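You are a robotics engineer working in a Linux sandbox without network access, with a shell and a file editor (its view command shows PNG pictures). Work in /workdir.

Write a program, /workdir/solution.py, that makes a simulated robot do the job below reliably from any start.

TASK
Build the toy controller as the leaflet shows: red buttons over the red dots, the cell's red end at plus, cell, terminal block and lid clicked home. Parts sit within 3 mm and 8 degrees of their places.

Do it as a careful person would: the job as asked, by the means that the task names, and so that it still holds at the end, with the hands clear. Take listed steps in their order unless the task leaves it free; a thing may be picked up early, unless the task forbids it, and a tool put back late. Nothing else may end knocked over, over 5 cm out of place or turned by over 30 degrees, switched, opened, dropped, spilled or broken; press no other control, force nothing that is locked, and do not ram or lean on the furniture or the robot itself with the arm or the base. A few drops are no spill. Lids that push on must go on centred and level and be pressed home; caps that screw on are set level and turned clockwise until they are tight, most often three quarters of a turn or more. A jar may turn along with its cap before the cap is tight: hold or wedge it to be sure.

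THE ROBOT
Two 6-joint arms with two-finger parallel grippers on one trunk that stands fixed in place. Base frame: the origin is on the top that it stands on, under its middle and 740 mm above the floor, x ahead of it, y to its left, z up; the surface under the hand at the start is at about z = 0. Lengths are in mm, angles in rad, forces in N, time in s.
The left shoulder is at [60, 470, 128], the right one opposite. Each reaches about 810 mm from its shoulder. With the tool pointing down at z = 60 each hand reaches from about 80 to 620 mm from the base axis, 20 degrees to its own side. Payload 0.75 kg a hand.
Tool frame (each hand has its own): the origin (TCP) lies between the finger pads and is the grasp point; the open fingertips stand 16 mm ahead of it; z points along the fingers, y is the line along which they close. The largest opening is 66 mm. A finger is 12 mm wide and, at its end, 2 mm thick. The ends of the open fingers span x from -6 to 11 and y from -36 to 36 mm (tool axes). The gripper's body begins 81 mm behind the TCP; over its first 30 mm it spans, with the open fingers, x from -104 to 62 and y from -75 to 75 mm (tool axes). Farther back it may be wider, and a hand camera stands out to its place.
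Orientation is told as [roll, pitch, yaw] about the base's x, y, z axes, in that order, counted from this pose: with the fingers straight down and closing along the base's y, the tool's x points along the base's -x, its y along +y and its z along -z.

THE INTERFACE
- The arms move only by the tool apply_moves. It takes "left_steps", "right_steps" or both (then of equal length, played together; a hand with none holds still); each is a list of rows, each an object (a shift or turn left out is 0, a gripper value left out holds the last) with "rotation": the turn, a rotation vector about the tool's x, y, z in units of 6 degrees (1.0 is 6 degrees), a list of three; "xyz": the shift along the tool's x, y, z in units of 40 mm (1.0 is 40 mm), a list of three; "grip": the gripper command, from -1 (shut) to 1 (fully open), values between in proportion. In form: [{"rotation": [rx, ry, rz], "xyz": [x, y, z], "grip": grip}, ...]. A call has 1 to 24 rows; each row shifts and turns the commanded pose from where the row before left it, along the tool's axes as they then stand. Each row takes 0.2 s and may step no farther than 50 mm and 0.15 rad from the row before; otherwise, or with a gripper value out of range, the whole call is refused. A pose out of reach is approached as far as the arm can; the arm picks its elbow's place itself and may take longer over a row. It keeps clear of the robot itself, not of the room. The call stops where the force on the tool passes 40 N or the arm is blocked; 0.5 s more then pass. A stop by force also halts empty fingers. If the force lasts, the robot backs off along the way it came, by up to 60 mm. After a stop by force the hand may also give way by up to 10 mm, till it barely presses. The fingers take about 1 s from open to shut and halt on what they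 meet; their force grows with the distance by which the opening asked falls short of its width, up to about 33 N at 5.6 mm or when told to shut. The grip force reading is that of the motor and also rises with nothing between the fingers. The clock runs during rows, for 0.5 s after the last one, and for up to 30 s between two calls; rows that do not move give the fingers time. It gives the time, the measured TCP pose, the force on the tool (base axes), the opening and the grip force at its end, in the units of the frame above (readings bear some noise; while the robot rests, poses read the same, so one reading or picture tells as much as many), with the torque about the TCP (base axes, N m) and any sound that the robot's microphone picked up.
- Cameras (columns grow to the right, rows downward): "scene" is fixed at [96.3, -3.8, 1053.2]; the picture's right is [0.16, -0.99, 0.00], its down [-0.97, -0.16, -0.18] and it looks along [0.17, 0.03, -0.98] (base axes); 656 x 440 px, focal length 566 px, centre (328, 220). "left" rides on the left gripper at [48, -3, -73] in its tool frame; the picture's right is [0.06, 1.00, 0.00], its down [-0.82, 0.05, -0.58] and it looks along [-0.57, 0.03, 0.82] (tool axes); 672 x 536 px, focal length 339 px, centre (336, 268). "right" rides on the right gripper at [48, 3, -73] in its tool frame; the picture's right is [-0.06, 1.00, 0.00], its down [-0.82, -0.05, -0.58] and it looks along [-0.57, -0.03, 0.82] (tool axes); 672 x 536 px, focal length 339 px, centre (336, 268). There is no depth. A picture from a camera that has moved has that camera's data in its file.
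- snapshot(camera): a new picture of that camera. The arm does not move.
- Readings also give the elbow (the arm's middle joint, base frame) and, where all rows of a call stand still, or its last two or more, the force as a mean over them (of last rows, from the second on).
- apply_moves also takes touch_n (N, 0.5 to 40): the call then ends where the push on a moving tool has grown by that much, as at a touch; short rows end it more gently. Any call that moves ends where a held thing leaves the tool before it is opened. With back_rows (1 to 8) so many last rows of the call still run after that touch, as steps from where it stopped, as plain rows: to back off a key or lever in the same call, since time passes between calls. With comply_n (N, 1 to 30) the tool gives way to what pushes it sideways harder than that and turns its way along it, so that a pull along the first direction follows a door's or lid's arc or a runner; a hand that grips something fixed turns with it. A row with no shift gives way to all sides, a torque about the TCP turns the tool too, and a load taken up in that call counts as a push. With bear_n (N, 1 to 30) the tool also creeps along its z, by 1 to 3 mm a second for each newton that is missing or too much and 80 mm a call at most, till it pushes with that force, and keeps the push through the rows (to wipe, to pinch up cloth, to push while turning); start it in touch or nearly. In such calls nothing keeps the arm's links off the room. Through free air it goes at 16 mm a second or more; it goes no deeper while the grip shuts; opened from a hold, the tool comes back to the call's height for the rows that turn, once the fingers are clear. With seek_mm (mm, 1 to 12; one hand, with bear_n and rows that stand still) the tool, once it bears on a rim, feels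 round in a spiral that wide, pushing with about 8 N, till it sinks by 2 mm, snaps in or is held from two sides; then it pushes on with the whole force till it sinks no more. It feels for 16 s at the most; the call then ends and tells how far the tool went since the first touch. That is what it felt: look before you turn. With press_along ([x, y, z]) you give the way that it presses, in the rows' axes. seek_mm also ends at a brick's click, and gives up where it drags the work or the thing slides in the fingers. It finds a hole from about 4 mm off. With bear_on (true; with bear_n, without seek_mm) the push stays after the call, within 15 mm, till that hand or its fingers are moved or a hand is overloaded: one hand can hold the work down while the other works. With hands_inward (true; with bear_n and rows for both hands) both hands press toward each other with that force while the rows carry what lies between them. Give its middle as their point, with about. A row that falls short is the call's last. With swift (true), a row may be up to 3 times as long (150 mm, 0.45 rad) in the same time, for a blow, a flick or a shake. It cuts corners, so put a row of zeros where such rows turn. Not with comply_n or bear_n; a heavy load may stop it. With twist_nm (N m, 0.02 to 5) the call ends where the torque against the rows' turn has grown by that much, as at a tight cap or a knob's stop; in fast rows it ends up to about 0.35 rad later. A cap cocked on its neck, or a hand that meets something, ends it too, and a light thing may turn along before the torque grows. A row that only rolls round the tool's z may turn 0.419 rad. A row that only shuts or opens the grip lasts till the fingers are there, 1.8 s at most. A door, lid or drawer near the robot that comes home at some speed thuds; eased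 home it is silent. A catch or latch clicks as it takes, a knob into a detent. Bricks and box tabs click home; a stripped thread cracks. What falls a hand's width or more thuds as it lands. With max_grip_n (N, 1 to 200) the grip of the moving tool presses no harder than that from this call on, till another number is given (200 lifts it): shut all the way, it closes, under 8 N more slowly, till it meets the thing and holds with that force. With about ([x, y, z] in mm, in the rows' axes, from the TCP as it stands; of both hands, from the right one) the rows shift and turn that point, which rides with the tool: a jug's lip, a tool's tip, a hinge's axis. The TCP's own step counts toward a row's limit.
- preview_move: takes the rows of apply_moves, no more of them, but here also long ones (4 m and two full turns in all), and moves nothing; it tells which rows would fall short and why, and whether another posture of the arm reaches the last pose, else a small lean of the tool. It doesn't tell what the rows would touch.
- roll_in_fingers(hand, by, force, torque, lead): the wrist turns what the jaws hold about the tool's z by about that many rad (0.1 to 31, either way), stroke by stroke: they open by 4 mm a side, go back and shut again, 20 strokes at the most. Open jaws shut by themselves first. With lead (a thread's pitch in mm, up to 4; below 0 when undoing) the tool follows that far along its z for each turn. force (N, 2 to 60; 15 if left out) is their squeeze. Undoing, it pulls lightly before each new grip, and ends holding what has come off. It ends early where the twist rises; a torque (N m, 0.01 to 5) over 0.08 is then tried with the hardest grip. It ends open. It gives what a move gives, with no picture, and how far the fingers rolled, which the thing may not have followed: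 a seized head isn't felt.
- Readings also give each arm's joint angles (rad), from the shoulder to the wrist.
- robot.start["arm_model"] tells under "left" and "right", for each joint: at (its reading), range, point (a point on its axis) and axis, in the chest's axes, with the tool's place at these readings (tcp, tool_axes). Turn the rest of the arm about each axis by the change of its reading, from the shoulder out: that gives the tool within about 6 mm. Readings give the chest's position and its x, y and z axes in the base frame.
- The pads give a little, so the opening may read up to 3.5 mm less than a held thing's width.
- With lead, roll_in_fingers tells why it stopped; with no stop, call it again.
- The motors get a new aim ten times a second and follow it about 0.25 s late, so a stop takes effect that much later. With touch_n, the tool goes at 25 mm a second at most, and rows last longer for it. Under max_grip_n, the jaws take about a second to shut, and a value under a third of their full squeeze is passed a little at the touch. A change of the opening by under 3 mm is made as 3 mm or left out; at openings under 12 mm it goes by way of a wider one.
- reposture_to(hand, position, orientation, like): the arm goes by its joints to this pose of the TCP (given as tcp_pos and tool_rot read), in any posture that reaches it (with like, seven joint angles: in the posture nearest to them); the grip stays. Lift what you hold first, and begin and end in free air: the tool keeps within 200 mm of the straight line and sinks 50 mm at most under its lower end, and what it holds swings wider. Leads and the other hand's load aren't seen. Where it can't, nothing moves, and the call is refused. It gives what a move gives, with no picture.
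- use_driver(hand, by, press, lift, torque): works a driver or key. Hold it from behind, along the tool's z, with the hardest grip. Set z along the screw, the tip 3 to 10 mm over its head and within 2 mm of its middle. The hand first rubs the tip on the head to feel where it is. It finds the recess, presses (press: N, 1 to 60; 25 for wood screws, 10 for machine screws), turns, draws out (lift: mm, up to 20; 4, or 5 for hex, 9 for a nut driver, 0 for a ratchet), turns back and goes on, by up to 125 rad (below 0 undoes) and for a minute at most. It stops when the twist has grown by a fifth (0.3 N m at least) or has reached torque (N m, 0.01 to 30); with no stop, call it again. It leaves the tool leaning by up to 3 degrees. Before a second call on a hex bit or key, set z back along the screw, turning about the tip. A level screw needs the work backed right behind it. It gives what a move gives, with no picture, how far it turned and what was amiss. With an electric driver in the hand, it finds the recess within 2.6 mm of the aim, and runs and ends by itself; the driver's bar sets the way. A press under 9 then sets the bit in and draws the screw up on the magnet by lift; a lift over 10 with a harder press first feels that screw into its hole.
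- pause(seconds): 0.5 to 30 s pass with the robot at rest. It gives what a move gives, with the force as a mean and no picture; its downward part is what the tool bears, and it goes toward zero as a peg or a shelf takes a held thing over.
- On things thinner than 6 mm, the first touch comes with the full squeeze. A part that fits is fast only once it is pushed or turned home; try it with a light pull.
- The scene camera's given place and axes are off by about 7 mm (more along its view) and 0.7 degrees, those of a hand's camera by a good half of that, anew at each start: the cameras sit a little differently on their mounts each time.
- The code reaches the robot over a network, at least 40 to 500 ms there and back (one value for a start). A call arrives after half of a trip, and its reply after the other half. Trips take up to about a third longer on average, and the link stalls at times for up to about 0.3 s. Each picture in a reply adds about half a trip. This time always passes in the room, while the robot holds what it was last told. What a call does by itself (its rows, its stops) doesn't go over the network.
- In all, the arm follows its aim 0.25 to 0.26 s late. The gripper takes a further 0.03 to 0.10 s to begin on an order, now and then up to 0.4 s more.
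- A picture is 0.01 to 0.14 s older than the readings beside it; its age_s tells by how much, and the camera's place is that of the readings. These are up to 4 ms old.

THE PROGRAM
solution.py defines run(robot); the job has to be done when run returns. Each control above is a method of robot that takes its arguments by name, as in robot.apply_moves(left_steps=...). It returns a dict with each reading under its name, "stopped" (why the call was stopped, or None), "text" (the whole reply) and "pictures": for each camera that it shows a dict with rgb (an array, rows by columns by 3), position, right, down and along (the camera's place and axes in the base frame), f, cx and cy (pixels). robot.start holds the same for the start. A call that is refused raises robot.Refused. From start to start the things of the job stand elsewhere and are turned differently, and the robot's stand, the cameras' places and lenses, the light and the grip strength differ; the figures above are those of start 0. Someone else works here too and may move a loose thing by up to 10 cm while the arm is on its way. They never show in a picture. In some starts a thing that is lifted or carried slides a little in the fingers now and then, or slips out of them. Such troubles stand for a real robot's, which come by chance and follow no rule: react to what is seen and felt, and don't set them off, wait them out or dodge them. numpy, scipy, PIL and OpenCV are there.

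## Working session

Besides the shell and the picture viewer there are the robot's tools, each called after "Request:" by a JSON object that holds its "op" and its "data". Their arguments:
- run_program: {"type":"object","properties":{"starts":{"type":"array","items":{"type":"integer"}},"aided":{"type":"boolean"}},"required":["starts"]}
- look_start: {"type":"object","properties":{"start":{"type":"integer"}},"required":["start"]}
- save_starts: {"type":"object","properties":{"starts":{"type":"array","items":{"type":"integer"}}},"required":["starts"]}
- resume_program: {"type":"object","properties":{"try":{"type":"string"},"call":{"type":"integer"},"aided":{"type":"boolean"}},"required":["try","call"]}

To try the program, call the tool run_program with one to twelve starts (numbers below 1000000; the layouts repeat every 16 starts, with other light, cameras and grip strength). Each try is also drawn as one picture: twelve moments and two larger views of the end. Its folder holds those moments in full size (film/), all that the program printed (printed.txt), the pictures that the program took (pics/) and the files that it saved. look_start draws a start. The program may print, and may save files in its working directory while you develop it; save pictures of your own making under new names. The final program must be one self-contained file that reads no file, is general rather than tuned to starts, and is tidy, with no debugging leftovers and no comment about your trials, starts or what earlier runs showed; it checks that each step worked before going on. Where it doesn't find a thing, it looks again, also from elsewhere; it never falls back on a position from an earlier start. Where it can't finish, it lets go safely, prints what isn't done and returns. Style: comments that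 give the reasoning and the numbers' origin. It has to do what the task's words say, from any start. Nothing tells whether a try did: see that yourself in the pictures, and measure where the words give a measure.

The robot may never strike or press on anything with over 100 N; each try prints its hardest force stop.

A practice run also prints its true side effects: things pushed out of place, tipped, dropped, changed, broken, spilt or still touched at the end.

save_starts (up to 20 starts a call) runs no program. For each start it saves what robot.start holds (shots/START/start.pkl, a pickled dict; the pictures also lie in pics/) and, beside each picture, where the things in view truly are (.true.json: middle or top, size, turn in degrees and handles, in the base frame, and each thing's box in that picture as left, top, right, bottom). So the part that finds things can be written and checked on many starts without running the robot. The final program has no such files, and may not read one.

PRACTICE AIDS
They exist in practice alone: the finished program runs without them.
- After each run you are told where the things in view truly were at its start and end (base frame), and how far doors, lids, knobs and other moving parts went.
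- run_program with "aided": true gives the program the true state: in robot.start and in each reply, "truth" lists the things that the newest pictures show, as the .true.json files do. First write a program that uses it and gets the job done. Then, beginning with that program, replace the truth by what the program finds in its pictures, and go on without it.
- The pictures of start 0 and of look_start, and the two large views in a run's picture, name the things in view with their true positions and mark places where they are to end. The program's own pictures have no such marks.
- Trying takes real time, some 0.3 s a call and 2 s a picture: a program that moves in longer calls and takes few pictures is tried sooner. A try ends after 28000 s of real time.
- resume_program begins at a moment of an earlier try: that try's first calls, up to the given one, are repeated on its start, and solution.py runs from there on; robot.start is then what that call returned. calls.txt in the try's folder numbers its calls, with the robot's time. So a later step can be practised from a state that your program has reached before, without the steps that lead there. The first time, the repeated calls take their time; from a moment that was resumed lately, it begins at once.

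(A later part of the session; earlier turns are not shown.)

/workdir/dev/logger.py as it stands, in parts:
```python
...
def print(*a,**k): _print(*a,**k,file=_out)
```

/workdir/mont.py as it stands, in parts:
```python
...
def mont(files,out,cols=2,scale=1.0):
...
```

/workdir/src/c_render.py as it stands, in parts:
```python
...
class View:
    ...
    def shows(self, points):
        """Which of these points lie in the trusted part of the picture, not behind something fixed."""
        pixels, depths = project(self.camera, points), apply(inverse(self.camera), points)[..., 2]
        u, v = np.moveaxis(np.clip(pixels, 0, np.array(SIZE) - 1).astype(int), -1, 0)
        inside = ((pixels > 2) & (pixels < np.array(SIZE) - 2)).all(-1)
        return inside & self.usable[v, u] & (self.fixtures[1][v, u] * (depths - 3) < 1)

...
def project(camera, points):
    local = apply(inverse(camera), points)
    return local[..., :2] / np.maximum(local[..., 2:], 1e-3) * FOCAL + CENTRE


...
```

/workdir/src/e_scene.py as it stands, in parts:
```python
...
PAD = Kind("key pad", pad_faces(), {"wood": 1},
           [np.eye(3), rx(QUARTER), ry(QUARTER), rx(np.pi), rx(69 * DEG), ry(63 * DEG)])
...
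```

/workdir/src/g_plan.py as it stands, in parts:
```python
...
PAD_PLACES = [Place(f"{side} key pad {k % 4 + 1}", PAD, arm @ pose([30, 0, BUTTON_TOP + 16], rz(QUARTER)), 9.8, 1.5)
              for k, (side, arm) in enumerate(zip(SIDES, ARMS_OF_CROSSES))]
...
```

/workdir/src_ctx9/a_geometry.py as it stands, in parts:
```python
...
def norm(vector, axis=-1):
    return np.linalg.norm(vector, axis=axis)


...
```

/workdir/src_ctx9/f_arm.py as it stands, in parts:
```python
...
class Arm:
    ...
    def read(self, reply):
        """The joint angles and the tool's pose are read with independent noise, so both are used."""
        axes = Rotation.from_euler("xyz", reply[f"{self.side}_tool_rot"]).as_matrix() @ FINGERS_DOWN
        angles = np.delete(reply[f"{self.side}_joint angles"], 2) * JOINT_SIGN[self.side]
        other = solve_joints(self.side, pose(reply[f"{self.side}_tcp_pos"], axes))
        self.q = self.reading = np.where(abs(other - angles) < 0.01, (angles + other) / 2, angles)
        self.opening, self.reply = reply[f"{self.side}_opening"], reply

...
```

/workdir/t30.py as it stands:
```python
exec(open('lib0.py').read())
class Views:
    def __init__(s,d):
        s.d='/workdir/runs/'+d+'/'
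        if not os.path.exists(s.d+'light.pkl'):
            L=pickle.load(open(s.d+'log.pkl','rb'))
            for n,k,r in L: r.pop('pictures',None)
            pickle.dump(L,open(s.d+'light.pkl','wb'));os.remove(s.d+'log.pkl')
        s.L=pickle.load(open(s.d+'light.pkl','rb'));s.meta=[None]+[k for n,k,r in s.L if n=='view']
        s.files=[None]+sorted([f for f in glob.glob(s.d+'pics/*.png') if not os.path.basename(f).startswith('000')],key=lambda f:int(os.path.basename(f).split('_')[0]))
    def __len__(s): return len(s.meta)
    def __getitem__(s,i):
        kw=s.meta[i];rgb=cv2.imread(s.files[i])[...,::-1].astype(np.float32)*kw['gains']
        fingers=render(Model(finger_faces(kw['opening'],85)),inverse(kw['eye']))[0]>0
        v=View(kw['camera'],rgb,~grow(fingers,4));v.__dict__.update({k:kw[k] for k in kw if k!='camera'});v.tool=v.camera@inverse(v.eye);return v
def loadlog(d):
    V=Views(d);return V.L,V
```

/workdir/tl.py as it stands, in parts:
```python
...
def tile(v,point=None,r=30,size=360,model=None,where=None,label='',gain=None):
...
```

View /tmp/m.png

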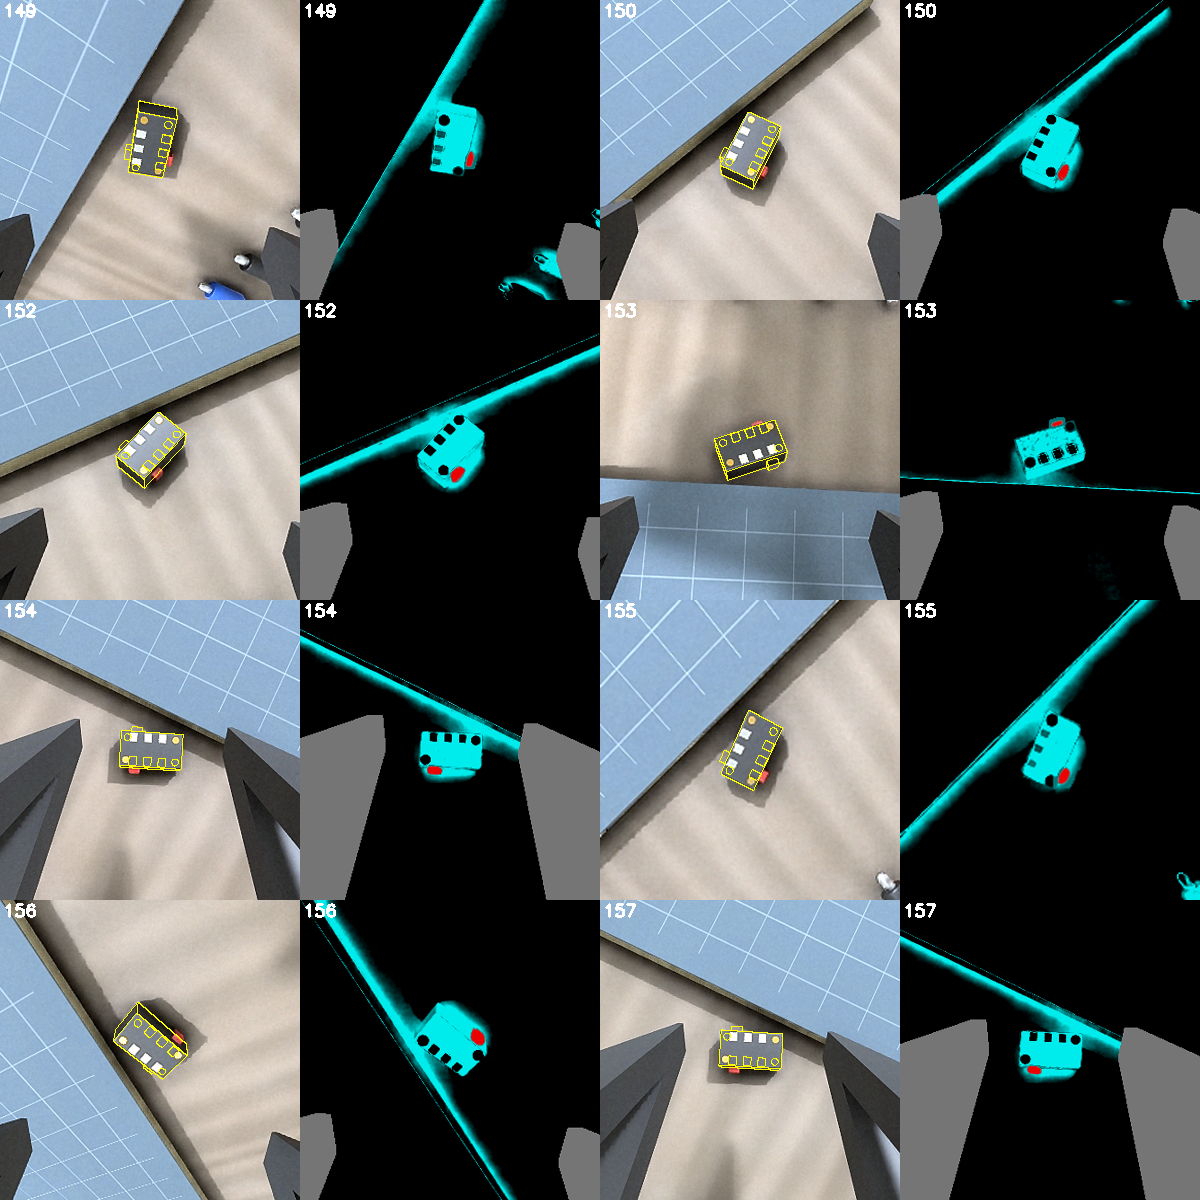

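```bash
cd /workdir && sed -n 525,600p runs/022_start2/debug.txt | cut -c1-150; grep -n "PLAN key\|RESULT lid" runs/022_start2/debug.txt | cut -c1-150
```

```text
down False [-0.27 -0.78  2.73 -0.22  0.03 -0.14] [0.7, 0.2, 2.5] 0
   look #158 right grid [-0.53 -0.46  0.32] call 458 cpu 195
   look #159 right grid [ 0.09 -0.37 -0.1 ] call 460 cpu 198
fixture [-0.82  0.45] 0.19
fixture [-1.04  0.03] 0.13
RESULT left key pad 1 [ 0.49 -0.13  0.74  0.03 -0.51 -0.34] 0.94 False
fixture [0. 0.] 0.19
fixture [0. 0.] 0.13
RESULT left key pad 4 [-0.42 -0.36  0.47 -1.03  0.4  -0.79] 0.97 False
fixture [0. 0.] 0.19
fixture [0. 0.] 0.13
RESULT left key pad 2 [ 0.6   0.31  3.57  1.84 -1.91 -0.29] 0.77 False
fixture [1.21 0.12] 0.19
fixture [-0.82  0.12] 0.13
RESULT left key pad 3 [ 0.35 -0.54  0.87  0.32  1.3  -0.39] 0.99 False
PLAN key pad [-57.51  30.58  51.2 ] [0.03 0.02 1.  ] 0.93 left left key pad 2 5.09 [ 0.57  0.   -0.82] 647.0 13 0.0
   look #160 left grid [0.95 0.25 0.24] call 463 cpu 202
PLAN key pad [305.69 111.5   27.  ] [0. 0. 1.] 0.96 right left key pad 2 0.94 None 908.7 13 9.95
   look #161 right grid [ 0.02 -0.12 -0.18] call 466 cpu 203
over 0 [ 0.52  0.48 -0.89]
take key pad [0.86 0.22 0.06]
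opening 11.9 13 32.1
   look #162 right grid [-0.17 -0.33  0.01] call 470 cpu 204
at grasp [ 0.77  0.   -0.16 -0.    0.3   0.  ] 0.23 0.9 0.75
   look #163 right grid [-0.21 -0.35 -0.04] call 474 cpu 204
held [-0.67  0.    1.34 -0.    0.    0.  ] 0.01 False
fixture [ 0.21 -0.  ] 0.1
   look #164 right grid [-0.23 -0.57 -0.06] call 476 cpu 204
held [-0.67  0.    1.9  -0.    0.    0.  ] 0.04 False
fixture [ 0.33 -0.19] 0.1
align 0 [-2.31  0.98  7.15  0.17  0.52  0.06] 2.46
   look #165 right grid [-0.47 -0.73 -0.06] call 478 cpu 205
held [-0.9   0.    1.79  0.    0.   -0.  ] 0.03 False
fixture [ 0.2  -0.97] 0.1
align 1 [-0.28  1.59  7.06  0.16  0.35 -0.05] 1.64
TROUBLE something is in the way of the key pad
   look #166 right grid [-0.13 -0.15  0.21] call 481 cpu 207
held [-0.22  0.    1.01  0.   -0.   -0.  ] 0.0 False
put down [ 0.43 -0.07  0.02]
   look #167 right grid [-0.02 -0.06 -0.07] call 486 cpu 207
   look #168 right grid [-0.31 -0.14 -0.16] call 488 cpu 208
PLAN key pad [-59.29  30.27  57.45] [-0.  0.  1.] 0.97 left left key pad 2 4.55 [ 0.57  0.   -0.82] 915.7 13 0.0
   look #169 left grid [ 0.59  0.2  -0.04] call 492 cpu 211
PLAN key pad [224.93  13.1   27.01] [ 0. -0.  1.] 0.93 right left key pad 2 0.95 None 970.6 13 9.95
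   look #170 right grid [-0.16 -0.38  0.33] call 495 cpu 212
over 0 [-0.44 -1.26 -0.7 ]
over 1 [0.08 0.36 0.08]
take key pad [-0.26 -0.69  0.28]
opening 11.9 13 32.1
   look #171 right grid [ 0.36 -0.31  0.47] call 500 cpu 213
at grasp [ 0.29  0.   -0.33  0.    0.17  0.  ] 0.92 0.97 0.45
   look #172 right grid [-0.64 -0.84 -0.13] call 503 cpu 213
held [-0.22  0.    1.01 -0.   -0.   -0.  ] 0.0 False
fixture [ 0.24 -0.41] 0.1
   look #173 right grid [-0.14 -0.43  0.01] call 505 cpu 213
held [-0.45  0.    1.45  0.    0.   -0.  ] 0.02 False
fixture [ 0.23 -0.09] 0.1
align 0 [-2.76 -0.73  6.93 -0.12  0.38  0.16] 2.87
   look #174 right grid [-0.34 -0.65 -0.24] call 507 cpu 214
held [-0.67  0.    1.9  -0.   -0.    0.  ] 0.04 False
fixture [ 0.31 -0.95] 0.1
align 1 [-1.35  1.87  6.75  0.72  0.53  0.1 ] 2.08
TROUBLE something is in the way of the key pad
   look #175 right grid [-0.37 -0.19 -0.13] call 510 cpu 215
held [-0.   -0.    0.56 -0.    0.   -0.  ] 0.0 False
put down [-0.75  0.79  0.41]
   look #176 right grid [-0.37 -0.21 -0.03] call 515 cpu 215
   look #177 right grid [-0.09 -0.32  0.08] call 517 cpu 217
PLAN key pad [-59.31  30.28  57.46] [-0. -0.  1.] 0.94 left left key pad 2 4.55 [-0.24  0.52 -0.82] 977.8 13 0.0
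   look #178 right grid [-0.1  -0.32  0.06] call 519 cpu 220
PLAN key pad [323.96 -31.48  27.01] [ 0. -0.  1.] 0.98 right left key pad 2 0.75 None 1027.6 13 9.95
   look #179 right grid [ 0.   -0.38 -0.17] call 521 cpu 220
over 0 [-0.21  0.36  0.11]
take key pad [ 0.5  -0.56 -0.29]
opening 11.9 13 32.3
   look #180 right grid [ 0.1 -0.3 -0.1] call 525 cpu 222
432:RESULT lid [-0.18 -0.05 -0.49 -0.54  0.01 -0.07] 0.81 True
433:PLAN key pad [183.61 165.27  27.  ] [0. 0. 1.] 0.88 right left key pad 1 0.51 None 760.4 22 0.0
459:PLAN key pad [243.61 139.25  27.  ] [0. 0. 1.] 0.93 right left key pad 4 0.56 None 798.2 13 0.0
476:PLAN key pad [184.76  80.15  27.01] [ 0. -0.  1.] 0.93 right left key pad 2 0.63 None 822.5 13 9.95
501:PLAN key pad [174.78  25.37  27.01] [0. 0. 1.] 0.96 right left key pad 3 0.8 None 858.7 22 9.95
540:PLAN key pad [-57.51  30.58  51.2 ] [0.03 0.02 1.  ] 0.93 left left key pad 2 5.09 [ 0.57  0.   -0.82] 647.0 13 0.0
542:PLAN key pad [305.69 111.5   27.  ] [0. 0. 1.] 0.96 right left key pad 2 0.94 None 908.7 13 9.95
566:PLAN key pad [-59.29  30.27  57.45] [-0.  0.  1.] 0.97 left left key pad 2 4.55 [ 0.57  0.   -0.82] 915.7 13 0.0
568:PLAN key pad [224.93  13.1   27.01] [ 0. -0.  1.] 0.93 right left key pad 2 0.95 None 970.6 13 9.95
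593:PLAN key pad [-59.31  30.28  57.46] [-0. -0.  1.] 0.94 left left key pad 2 4.55 [-0.24  0.52 -0.82] 977.8 13 0.0
595:PLAN key pad [323.96 -31.48  27.01] [ 0. -0.  1.] 0.98 right left key pad 2 0.75 None 1027.6 13 9.95
657:PLAN key pad [-59.48  29.8   57.45] [-0.  0.  1.] 0.96 left left key pad 2 4.55 [ 0.57  0.   -0.82] 977.8 13 0.0
659:PLAN key pad [291.14  38.53  27.  ] [0. 0. 1.] 0.94 right left key pad 2 1.2 None 1113.9 22 9.95
683:PLAN key pad [160.57  89.83  27.05] [-0. -0.  1.] 0.95 right left key pad 2 1.12 None 1164.3 13 9.95
708:PLAN key pad [-59.71  30.05  57.45] [ 0. -0.  1.] 0.97 left left key pad 2 4.55 [ 0.57  0.   -0.82] 1121.1 13 0.0
710:PLAN key pad [158.72 129.83  27.07] [ 0. -0.  1.] 0.95 right left key pad 2 1.42 None 1219.1 13 9.95
735:PLAN key pad [-59.6   29.94  45.48] [-0.  0. -1.] 0.93 left None 8.22 [-0.24  0.52 -0.82] 1226.3 22 49.74
737:PLAN key pad [212.17  91.59  27.07] [-0. -0.  1.] 0.96 right left key pad 2 1.12 None 1278.3 13 9.95
762:PLAN key pad [-59.88  29.91  57.45] [-0. -0.  1.] 0.96 left left key pad 2 4.55 [-0.56  0.08 -0.82] 1226.3 13 0.0
764:PLAN key pad [259.34  89.35  27.04] [-0. -0.  1.] 0.99 right left key pad 2 1.14 None 1331.1 13 9.95
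810:PLAN key pad [-59.5   30.51  45.51] [ 0.  0. -1.] 0.88 left None 7.77 [ 0.16 -0.55 -0.82] 1226.3 22 49.74
812:PLAN key pad [-59.2   30.31  45.57] [-0.  0. -1.] 0.86 left None 8.17 None 1226.3 22 49.74
824:PLAN key pad [159.73 129.11  27.05] [ 0. -0.  1.] 0.95 right left key pad 2 1.92 None 1412.3 13 9.95
860:PLAN key pad [210.35 130.3   27.06] [-0.  0.  1.] 0.97 right right key pad 2 1.7 None 1483.3 13 0.0
882:PLAN key pad [161.06  90.39  27.05] [-0. -0.  1.] 0.94 right right key pad 1 1.4 None 1520.1 13 0.0
908:PLAN key pad [212.29  93.66  27.07] [-0.  0.  1.] 0.96 right right key pad 4 1.42 None 1551.1 13 0.0
943:PLAN key pad [-164.52   23.19   17.45] [-0.  1.  0.] 0.93 left right key pad 3 3.33 [-0.24  0.52 -0.82] 1491.1 22 39.79
945:PLAN key pad [-164.51   22.98   17.33] [0. 1. 0.] 0.9 left right key pad 3 3.38 None 1491.1 22 39.79
```

```bash
cd /workdir && export OMP_NUM_THREADS=1 OPENBLAS_NUM_THREADS=1; sed -n 476,501p runs/022_start2/debug.txt | cut -c1-150; cat > t75.py <<'E'
exec(open('tl.py').read())
L,V=loadlog('022_start2');seat=PAD_PLACES[1].seat
mont([tile(V[i],seat[:3,3]-[0,0,4],30,320,PAD.model,seat,label=i) for i in (146,147,148,149,158,159,160,168,169,178)],'/tmp/m.png',5)
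snaps=[None]+[r for nm,k,r in L if nm=='snapshot']
for i in (148,149,150,151,152,153,157,158,159,160,165,168,169,178):
    print(i,[(t['centre'],t.get('size')) for t in snaps[i].get('truth',[]) if 'pad' in t['name'] and t['centre'][2]>35 and abs(t['centre'][0]-313)<9])
E
python3 t75.py
```

```text
PLAN key pad [184.76  80.15  27.01] [ 0. -0.  1.] 0.93 right left key pad 2 0.63 None 822.5 13 9.95
   look #144 right grid [ 0.19 -0.21  0.15] call 418 cpu 189
over 0 [-0.97  0.99 -1.21]
over 1 [0.44 0.3  0.02]
take key pad [ 1.25 -0.81 -1.16]
opening 11.9 13 31.9
   look #145 right grid [-0.48 -0.58  0.87] call 423 cpu 190
at grasp [ 0.13  0.   -1.26 -0.    0.01  0.  ] 0.25 0.92 0.92
   look #146 right grid [-0.55 -0.58  0.02] call 426 cpu 190
held [ 0.  0.  0.  0.  0. -0.] 0.0 False
fixture [-0.27 -0.1 ] 0.12
   look #147 right grid [-0.53 -0.76 -0.21] call 428 cpu 190
held [-0.22  0.    1.01 -0.    0.    0.  ] 0.0 False
fixture [-0.26 -0.08] 0.12
align 0 [-0.74  0.87  1.52 -0.23 -0.07  0.33] 0.84
   look #148 right grid [-0.51 -0.62 -0.35] call 430 cpu 191
held [-0.22  0.    1.01 -0.    0.    0.  ] 0.0 False
fixture [-0.06 -0.25] 0.12
align 1 [-0.35  0.06 -1.38 -0.   -0.22 -0.11] 0.3
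   look #149 right grid [-0.53 -0.49 -0.43] call 432 cpu 191
fixture [ 0.01 -0.09] 0.12
down False [-0.57 -0.17  3.7   0.06 -0.06 -0.12] [0.8, 0.7, 2.8] 0
   look #150 right grid [-0.56 -0.49  0.16] call 435 cpu 191
fixture [0. 0.] 0.12
down True [ 0.09 -0.82  0.34 -0.14 -0.27 -0.14] [-2.3, -5.3, 0.5] 0
PLAN key pad [174.78  25.37  27.01] [0. 0. 1.] 0.96 right left key pad 3 0.8 None 858.7 22 9.95
148 [([313.0, 23.0, 53.0], [22.0, 13.0, 20.0])]
149 [([313.0, 23.0, 46.0], [22.0, 13.0, 20.0])]
150 [([312.0, 22.0, 42.0], [22.0, 13.0, 20.0])]
151 [([312.0, 22.0, 43.0], [22.0, 13.0, 20.0])]
152 [([312.0, 22.0, 43.0], [22.0, 13.0, 20.0])]
153 [([312.0, 22.0, 43.0], [22.0, 13.0, 20.0])]
157 [([313.0, 23.0, 43.0], [22.0, 13.0, 20.0])]
158 [([312.0, 23.0, 43.0], [22.0, 13.0, 20.0])]
159 [([312.0, 23.0, 43.0], [22.0, 13.0, 20.0])]
160 [([312.0, 23.0, 43.0], [22.0, 13.0, 20.0])]
165 [([314.0, 25.0, 41.0], [22.0, 13.0, 20.0]), ([314.0, 23.0, 61.0], [22.0, 13.0, 20.0])]
168 [([313.0, 24.0, 43.0], [22.0, 13.0, 20.0])]
169 [([313.0, 24.0, 43.0], [22.0, 13.0, 20.0])]
178 [([313.0, 24.0, 43.0], [22.0, 13.0, 20.0])]
```

View /tmp/m.png

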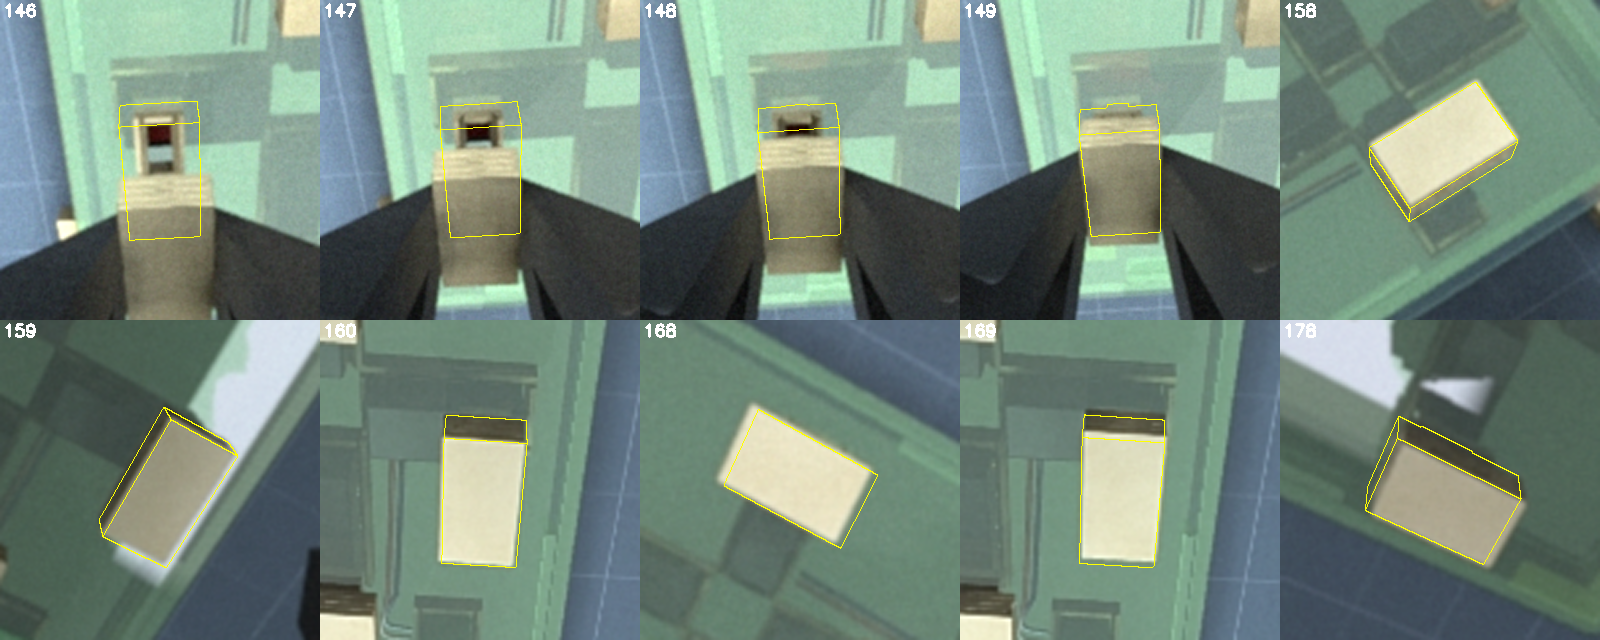

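```bash
cd /workdir && export OMP_NUM_THREADS=1 OPENBLAS_NUM_THREADS=1; cat > t76.py <<'E'
exec(open('tl.py').read())
import re
ims=[]
for run in sys.argv[1:]:
    L,V=loadlog(run);looks=[]
    for l in open('runs/%s/debug.txt'%run):
        m=re.match(r'   look #(\d+)',l)
        if m: looks.append(int(m[1]))
        if l.startswith('RESULT terminal'): a,b=looks[-2:]
    snaps=[None]+[r for nm,k,r in L if nm=='snapshot']
    T=[t for i in range(1,len(snaps)) for t in snaps[i].get('truth',[]) if 'terminal' in t['name']]
    print(run,T[0],T[-1])
    best=min(range(a,min(len(V),a+60)),key=lambda i:(V.meta[i]['camera'][1,3]-24)/norm(V.meta[i]['camera'][:3,3]-[0,24,21])**2+1e3*(not (abs(project(V.meta[i]['camera'],np.array([0,24,21.]))-[336,170])<[280,140]).all()))
    ims+=[tile(V[i],np.array([0,24,21.]),25,260,label='%s %d'%(run[9:],i)) for i in (a,best)]
mont(ims,'/tmp/m.png',6)
E
python3 t76.py 022_start108 022_start8 022_start5 022_start10 022_start100 022_start102
```

```text
Traceback (most recent call last):
  File "/workdir/t76.py", line 12, in <module>
    print(run,T[0],T[-1])
              ~^^^
IndexError: list index out of range
```

View /tmp/m.png

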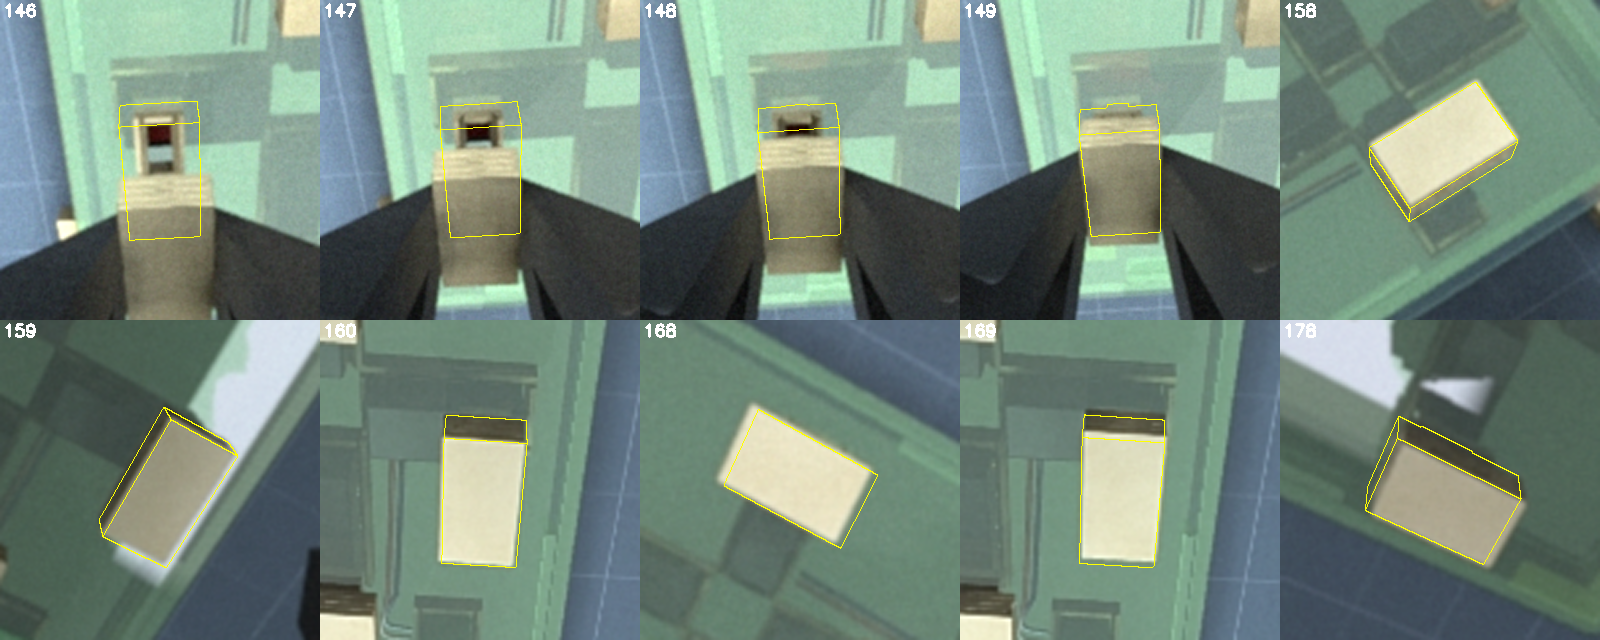

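```bash
cd /workdir && export OMP_NUM_THREADS=1 OPENBLAS_NUM_THREADS=1; sed -i 's/    print(run,T\[0\],T\[-1\])/    print(run,T[:1],T[-1:],len(snaps),sum("truth" in s for s in snaps[1:]))/' t76.py; python3 t76.py 022_start108 022_start8 022_start5 022_start10 022_start100 022_start102 | cut -c1-420
```

```text
022_start108 [] [] 218 217
022_start8 [{'name': 'terminal block', 'centre': [367.0, 88.0, 17.0], 'size': [22.0, 11.0, 15.0], 'yaw': 172.0, 'tilt': 90, 'foot_top_z': [11.0, 22.0]}] [{'name': 'terminal block', 'centre': [307.0, -84.0, 22.0], 'size': [22.0, 11.0, 15.0], 'yaw': 90.0, 'tilt': 0, 'foot_top_z': [14.0, 29.0]}] 161 160
022_start5 [{'name': 'terminal block', 'centre': [307.0, -35.0, 22.0], 'size': [22.0, 11.0, 15.0], 'yaw': 90.0, 'tilt': 0, 'foot_top_z': [14.0, 29.0]}] [{'name': 'terminal block', 'centre': [307.0, -35.0, 22.0], 'size': [22.0, 11.0, 15.0], 'yaw': 90.0, 'tilt': 0, 'foot_top_z': [14.0, 29.0]}] 198 197
022_start10 [] [] 188 187
022_start100 [{'name': 'terminal block', 'centre': [487.0, 189.0, 17.0], 'size': [22.0, 11.0, 15.0], 'yaw': 3.0, 'tilt': 90, 'foot_top_z': [11.0, 22.0]}] [{'name': 'terminal block', 'centre': [308.0, 15.0, 22.0], 'size': [22.0, 11.0, 15.0], 'yaw': 89.0, 'tilt': 0, 'foot_top_z': [14.0, 29.0]}] 221 220
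022_start102 [] [] 216 215
```

View /tmp/m.png

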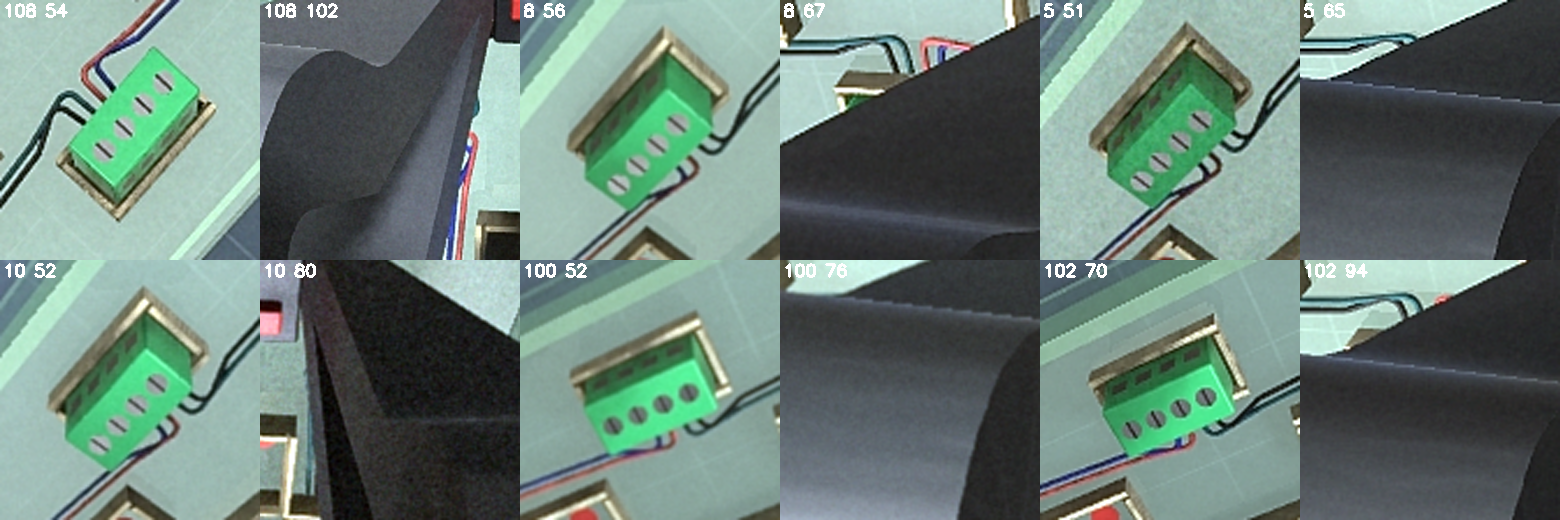

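```bash
cd /workdir && export OMP_NUM_THREADS=1 OPENBLAS_NUM_THREADS=1; cat > t76.py <<'E'
exec(open('tl.py').read())
import re
ims=[];P=np.array([0,24,21.])
for run in sys.argv[1:]:
    L,V=loadlog(run);looks=[]
    for l in open('runs/%s/debug.txt'%run):
        m=re.match(r'   look #(\d+)',l)
        if m: looks.append(int(m[1]))
        if l.startswith('RESULT terminal'): a,b=looks[-2:]
    order=sorted(range(a,min(len(V),a+70)),key=lambda i:(V.meta[i]['camera'][1,3]-24)/norm(V.meta[i]['camera'][:3,3]-P)**2)
    good=[]
    for i in order:
        if V[i].shows(P+[[-14,-8,8],[14,-8,8],[0,0,8]]).all() and project(V.meta[i]['camera'],P)[1]<250: good.append(i)
        if len(good)==2: break
    ims+=[tile(V[i],P,25,260,label='%s %d'%(run[9:],i)) for i in good]
mont(ims,'/tmp/m.png',6)
E
python3 t76.py 022_start108 022_start8 022_start5 022_start10 022_start100 022_start102 | cut -c1-420
```

```text
(no output)
```

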